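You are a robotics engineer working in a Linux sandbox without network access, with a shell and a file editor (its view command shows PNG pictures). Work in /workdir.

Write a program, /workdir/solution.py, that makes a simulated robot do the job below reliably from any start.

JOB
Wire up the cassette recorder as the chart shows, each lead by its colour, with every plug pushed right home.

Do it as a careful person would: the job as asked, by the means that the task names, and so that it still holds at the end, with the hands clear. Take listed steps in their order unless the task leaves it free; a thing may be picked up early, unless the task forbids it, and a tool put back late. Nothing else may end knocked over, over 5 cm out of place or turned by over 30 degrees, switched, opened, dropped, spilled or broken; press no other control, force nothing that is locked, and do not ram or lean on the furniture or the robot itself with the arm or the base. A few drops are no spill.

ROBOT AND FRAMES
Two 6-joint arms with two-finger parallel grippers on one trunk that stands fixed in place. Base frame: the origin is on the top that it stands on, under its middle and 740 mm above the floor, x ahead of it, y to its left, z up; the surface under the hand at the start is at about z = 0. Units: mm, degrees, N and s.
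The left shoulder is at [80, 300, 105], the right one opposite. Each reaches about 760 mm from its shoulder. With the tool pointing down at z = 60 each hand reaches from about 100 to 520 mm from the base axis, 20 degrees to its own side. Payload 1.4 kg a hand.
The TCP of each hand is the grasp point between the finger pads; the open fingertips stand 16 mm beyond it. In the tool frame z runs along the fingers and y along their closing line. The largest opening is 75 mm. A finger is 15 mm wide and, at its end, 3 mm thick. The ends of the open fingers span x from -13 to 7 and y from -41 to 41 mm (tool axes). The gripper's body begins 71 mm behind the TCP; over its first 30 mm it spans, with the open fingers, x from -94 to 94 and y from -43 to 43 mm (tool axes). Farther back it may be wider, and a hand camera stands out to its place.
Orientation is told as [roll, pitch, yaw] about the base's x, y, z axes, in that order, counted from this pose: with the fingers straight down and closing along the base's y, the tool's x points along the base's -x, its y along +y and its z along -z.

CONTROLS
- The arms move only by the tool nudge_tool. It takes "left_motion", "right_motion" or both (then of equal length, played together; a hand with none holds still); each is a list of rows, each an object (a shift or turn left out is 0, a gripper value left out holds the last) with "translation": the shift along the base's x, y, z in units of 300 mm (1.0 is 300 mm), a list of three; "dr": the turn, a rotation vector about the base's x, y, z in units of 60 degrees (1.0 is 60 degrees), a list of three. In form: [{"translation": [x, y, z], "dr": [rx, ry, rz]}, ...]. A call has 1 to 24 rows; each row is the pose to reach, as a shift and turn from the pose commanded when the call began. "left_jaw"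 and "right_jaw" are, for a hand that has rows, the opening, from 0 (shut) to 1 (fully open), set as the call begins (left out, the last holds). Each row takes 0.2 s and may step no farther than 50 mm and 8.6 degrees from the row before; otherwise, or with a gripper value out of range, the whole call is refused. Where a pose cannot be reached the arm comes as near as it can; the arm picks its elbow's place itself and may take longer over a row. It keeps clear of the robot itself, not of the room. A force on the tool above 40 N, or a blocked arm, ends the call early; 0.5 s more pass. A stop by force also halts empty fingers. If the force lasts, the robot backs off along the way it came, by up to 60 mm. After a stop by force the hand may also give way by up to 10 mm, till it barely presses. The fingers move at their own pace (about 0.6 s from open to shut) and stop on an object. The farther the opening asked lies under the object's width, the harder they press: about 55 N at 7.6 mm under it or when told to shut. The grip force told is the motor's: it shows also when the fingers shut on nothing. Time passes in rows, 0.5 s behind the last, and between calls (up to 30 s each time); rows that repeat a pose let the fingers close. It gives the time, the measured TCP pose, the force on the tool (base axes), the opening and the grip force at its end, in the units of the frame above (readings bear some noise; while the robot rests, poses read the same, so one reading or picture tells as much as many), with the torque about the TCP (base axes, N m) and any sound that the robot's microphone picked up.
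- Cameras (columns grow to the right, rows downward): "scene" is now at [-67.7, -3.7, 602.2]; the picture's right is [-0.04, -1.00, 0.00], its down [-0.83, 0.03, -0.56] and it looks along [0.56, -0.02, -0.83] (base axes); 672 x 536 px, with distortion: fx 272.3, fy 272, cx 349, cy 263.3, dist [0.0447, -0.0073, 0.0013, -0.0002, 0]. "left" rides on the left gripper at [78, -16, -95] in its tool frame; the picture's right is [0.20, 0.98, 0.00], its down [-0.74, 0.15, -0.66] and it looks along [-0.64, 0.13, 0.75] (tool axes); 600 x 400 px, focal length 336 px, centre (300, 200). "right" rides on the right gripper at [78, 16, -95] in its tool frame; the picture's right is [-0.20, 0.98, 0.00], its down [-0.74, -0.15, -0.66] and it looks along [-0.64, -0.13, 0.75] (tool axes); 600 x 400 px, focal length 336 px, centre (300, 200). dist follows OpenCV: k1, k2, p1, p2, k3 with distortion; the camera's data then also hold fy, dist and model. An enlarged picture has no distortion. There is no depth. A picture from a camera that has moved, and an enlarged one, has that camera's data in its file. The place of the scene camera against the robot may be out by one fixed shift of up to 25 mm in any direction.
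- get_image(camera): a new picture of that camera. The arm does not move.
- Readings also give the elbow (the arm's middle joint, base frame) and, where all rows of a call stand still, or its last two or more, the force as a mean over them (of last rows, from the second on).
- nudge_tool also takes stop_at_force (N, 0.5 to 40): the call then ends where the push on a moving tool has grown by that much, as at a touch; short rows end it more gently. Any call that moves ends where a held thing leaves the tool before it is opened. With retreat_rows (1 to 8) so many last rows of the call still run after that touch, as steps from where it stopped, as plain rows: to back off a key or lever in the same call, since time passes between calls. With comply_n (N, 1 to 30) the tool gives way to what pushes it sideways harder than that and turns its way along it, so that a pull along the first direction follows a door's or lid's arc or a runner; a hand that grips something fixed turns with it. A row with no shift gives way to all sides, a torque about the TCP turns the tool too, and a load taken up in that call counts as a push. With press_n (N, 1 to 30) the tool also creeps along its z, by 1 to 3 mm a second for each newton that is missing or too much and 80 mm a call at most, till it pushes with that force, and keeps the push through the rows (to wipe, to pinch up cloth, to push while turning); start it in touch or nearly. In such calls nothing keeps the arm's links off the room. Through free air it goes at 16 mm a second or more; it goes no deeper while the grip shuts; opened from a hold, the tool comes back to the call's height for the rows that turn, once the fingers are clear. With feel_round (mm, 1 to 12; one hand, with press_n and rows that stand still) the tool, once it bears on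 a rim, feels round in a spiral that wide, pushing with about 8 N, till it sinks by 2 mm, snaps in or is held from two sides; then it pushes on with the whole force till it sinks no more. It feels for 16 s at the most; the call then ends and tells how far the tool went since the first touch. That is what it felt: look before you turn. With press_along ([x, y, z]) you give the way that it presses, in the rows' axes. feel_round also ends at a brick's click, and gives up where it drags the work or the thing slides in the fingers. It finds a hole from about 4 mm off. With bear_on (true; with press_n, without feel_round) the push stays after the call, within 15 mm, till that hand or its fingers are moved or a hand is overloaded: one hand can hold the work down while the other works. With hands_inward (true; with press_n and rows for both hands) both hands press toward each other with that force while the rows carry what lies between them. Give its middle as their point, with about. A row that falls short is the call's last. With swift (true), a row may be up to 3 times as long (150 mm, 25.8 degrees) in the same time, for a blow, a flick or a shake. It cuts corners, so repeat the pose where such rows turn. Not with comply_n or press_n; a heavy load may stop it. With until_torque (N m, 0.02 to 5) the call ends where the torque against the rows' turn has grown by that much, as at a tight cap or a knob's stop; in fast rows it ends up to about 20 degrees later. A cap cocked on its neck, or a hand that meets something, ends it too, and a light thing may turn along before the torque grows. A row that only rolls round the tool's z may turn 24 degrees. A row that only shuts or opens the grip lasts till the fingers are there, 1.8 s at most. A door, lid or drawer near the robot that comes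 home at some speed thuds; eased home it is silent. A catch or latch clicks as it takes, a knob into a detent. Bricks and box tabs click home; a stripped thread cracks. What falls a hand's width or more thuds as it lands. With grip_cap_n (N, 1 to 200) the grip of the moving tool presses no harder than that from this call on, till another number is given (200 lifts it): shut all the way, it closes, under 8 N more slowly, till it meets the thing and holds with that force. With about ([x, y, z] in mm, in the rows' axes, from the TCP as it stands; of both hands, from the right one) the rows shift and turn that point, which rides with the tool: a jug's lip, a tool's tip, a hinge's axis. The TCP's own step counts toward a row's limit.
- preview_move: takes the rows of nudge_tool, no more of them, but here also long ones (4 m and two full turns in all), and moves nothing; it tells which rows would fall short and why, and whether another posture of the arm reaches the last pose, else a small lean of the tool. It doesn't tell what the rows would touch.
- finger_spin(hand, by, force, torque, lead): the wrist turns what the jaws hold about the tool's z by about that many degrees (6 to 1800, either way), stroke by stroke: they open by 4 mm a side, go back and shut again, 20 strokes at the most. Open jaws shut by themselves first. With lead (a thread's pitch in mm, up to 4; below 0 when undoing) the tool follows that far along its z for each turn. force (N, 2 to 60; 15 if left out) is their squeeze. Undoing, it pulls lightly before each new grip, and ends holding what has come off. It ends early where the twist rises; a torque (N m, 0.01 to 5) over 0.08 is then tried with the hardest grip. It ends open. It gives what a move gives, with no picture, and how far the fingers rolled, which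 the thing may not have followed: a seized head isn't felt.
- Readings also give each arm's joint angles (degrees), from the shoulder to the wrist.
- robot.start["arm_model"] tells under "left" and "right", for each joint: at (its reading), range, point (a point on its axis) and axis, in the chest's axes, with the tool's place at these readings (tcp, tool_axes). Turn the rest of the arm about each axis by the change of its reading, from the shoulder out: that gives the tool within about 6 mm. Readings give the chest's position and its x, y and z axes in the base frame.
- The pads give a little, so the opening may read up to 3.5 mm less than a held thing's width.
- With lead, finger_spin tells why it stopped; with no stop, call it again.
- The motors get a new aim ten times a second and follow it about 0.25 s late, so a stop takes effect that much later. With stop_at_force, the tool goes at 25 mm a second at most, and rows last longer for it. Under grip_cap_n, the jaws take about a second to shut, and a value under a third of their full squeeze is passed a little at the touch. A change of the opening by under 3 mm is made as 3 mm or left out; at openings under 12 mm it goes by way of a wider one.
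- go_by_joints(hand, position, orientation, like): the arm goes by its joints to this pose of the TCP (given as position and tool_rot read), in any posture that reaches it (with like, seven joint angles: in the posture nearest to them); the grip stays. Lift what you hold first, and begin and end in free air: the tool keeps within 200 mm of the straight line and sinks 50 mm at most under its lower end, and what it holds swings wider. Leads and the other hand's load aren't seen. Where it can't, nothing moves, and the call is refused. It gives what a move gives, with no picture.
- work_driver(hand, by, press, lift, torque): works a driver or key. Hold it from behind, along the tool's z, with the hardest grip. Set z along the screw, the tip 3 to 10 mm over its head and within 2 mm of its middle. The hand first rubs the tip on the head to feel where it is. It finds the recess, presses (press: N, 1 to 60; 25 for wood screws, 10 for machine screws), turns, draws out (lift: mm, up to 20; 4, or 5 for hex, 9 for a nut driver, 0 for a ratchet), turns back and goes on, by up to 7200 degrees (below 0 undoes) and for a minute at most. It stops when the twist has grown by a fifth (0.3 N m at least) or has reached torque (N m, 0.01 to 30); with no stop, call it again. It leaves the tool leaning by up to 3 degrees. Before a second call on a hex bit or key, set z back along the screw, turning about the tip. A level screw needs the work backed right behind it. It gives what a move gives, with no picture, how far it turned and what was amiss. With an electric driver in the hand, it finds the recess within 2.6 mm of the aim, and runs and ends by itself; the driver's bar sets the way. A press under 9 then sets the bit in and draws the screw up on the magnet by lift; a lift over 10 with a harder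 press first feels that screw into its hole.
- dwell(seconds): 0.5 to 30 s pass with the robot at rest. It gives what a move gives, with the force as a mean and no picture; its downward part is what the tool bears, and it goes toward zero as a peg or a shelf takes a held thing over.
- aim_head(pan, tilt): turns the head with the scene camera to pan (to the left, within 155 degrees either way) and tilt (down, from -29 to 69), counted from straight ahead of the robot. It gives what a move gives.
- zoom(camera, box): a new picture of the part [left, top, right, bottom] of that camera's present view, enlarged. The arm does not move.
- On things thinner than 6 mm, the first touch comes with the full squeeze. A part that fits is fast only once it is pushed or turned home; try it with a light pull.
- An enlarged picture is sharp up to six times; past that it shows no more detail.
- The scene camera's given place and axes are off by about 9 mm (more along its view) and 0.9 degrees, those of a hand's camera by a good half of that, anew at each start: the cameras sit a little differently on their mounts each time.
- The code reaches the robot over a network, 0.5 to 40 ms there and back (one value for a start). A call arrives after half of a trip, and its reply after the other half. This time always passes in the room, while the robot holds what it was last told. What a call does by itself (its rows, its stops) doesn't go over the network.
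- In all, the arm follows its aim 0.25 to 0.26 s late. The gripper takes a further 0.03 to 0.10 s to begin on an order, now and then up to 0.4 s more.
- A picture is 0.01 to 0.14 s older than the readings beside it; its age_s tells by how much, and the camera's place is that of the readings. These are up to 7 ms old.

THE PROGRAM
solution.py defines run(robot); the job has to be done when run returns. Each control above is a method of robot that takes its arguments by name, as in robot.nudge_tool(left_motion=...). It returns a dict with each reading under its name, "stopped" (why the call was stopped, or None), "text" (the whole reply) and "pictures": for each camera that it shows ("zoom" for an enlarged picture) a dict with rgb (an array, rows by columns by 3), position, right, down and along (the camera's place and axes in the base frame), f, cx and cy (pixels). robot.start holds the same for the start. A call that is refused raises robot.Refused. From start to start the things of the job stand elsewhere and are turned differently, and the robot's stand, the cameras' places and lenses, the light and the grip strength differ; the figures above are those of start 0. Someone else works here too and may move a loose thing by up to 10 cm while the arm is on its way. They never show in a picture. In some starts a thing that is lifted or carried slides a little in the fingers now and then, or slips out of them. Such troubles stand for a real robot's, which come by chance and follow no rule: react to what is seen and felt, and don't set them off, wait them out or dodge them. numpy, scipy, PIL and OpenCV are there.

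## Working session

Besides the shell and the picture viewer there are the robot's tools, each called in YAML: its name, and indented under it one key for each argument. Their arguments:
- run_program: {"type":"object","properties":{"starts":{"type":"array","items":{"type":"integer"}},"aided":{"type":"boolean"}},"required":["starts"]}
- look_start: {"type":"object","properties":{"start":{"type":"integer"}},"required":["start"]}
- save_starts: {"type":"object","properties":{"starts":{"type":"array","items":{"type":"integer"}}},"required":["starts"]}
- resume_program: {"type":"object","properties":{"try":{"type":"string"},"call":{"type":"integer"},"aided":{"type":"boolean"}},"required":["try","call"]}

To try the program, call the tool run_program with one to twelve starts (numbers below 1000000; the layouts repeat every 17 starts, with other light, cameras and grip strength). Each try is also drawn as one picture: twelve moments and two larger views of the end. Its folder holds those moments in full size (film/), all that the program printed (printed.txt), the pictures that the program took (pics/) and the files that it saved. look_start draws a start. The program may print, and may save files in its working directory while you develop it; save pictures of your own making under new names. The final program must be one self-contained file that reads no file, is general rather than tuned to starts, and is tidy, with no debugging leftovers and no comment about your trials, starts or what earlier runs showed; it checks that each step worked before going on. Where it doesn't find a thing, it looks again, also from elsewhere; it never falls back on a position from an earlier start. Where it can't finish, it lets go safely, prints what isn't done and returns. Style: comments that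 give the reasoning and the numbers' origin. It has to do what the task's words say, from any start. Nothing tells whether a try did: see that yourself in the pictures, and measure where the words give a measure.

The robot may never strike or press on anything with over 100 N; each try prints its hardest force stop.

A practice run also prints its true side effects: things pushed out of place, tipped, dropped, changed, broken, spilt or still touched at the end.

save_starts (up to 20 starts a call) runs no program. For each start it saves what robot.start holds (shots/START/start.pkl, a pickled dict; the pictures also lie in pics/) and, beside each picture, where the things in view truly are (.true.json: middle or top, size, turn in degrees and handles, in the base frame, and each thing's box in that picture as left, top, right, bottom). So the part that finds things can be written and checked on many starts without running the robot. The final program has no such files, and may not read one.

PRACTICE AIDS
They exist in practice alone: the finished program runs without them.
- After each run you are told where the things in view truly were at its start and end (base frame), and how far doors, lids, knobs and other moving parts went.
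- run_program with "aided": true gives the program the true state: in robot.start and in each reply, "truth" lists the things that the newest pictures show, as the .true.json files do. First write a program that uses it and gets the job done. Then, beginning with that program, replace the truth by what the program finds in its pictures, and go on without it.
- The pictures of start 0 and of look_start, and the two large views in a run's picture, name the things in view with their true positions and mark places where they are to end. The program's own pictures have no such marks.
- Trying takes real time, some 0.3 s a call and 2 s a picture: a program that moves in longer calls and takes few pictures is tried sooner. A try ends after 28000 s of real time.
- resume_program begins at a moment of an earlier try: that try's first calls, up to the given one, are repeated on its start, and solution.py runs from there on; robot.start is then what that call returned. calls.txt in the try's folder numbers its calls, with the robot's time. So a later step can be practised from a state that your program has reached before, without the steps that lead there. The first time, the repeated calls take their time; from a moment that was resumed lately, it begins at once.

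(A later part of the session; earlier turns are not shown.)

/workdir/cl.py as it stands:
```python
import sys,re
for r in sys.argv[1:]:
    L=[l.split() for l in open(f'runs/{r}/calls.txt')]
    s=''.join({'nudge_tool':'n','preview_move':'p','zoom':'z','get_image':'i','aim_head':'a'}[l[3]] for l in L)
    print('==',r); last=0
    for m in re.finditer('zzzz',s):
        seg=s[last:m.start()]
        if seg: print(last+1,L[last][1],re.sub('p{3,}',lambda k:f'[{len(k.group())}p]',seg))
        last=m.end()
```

View /workdir/v/b.png

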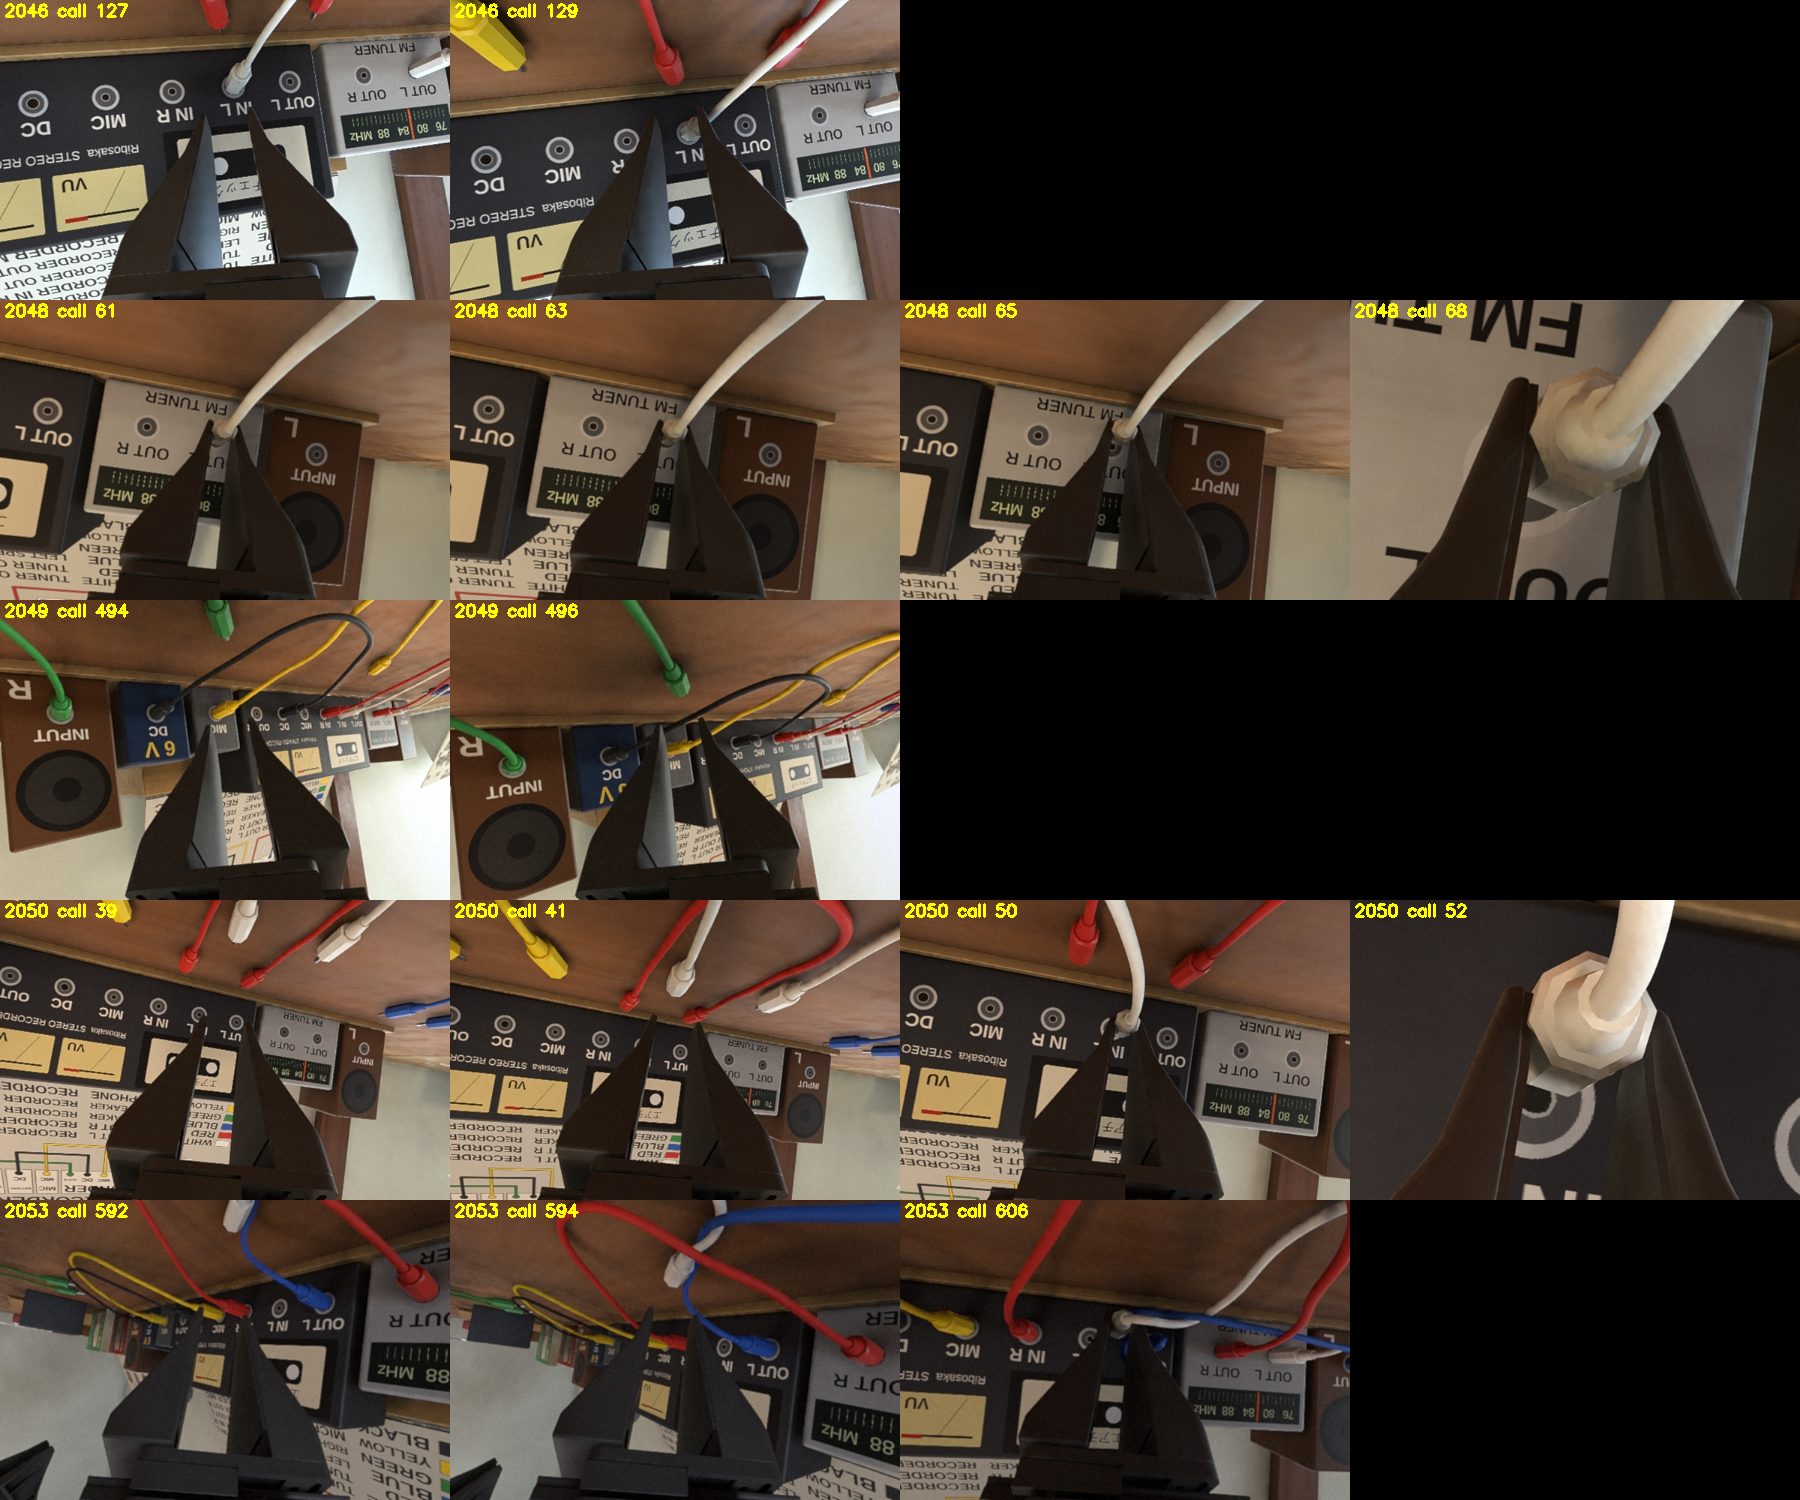

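```bash
cd /workdir && md5sum solution.py final040.py && sed -n 1,20p solution.py && echo ---- && grep -n -i "print(\|imwrite\|\.save\|open(\|trial\|earlier run\|start [0-9]\|layout\|debug\|todo\|truth" solution.py; python3 -m pyflakes solution.py 2>&1 | head; echo ----; python3 cl.py $(cd runs; ls -d 040_* 041_*) > /tmp/c.txt; echo represses $(grep -c " pnnininnnninnnininnpnnpn" /tmp/c.txt); echo several_entries $(awk '$1>30 && $3 ~ /z.*z/' /tmp/c.txt | wc -l)
```

```text
20f5a0028033572749812661593d7693  solution.py
20f5a0028033572749812661593d7693  final040.py
"""Wire up the cassette recorder as its chart shows.

The scene camera finds the devices, reads the chart and surveys the table before every step.  The plugs
are taken in the order that keeps the connected cables off the loose ones.  A hand grips a plug's body
from behind, measures it between the fingers, lines its pin up by the devices' fronts and pushes it home
with rising force.  The next survey checks that; a plug that is proud, dropped or moved is taken again.

Units: mm, degrees and N.
"""
import functools
import itertools

import cv2
import numpy as np
from scipy import ndimage
from scipy.optimize import least_squares, minimize
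from scipy.spatial.transform import Rotation


class GiveUp(Exception):
----
1662:    print(f"Not finished: {'; '.join(reasons)}." if reasons else "All six leads are plugged in and home.")
python3.13: No module named pyflakes
----
represses 10
several_entries 12
```

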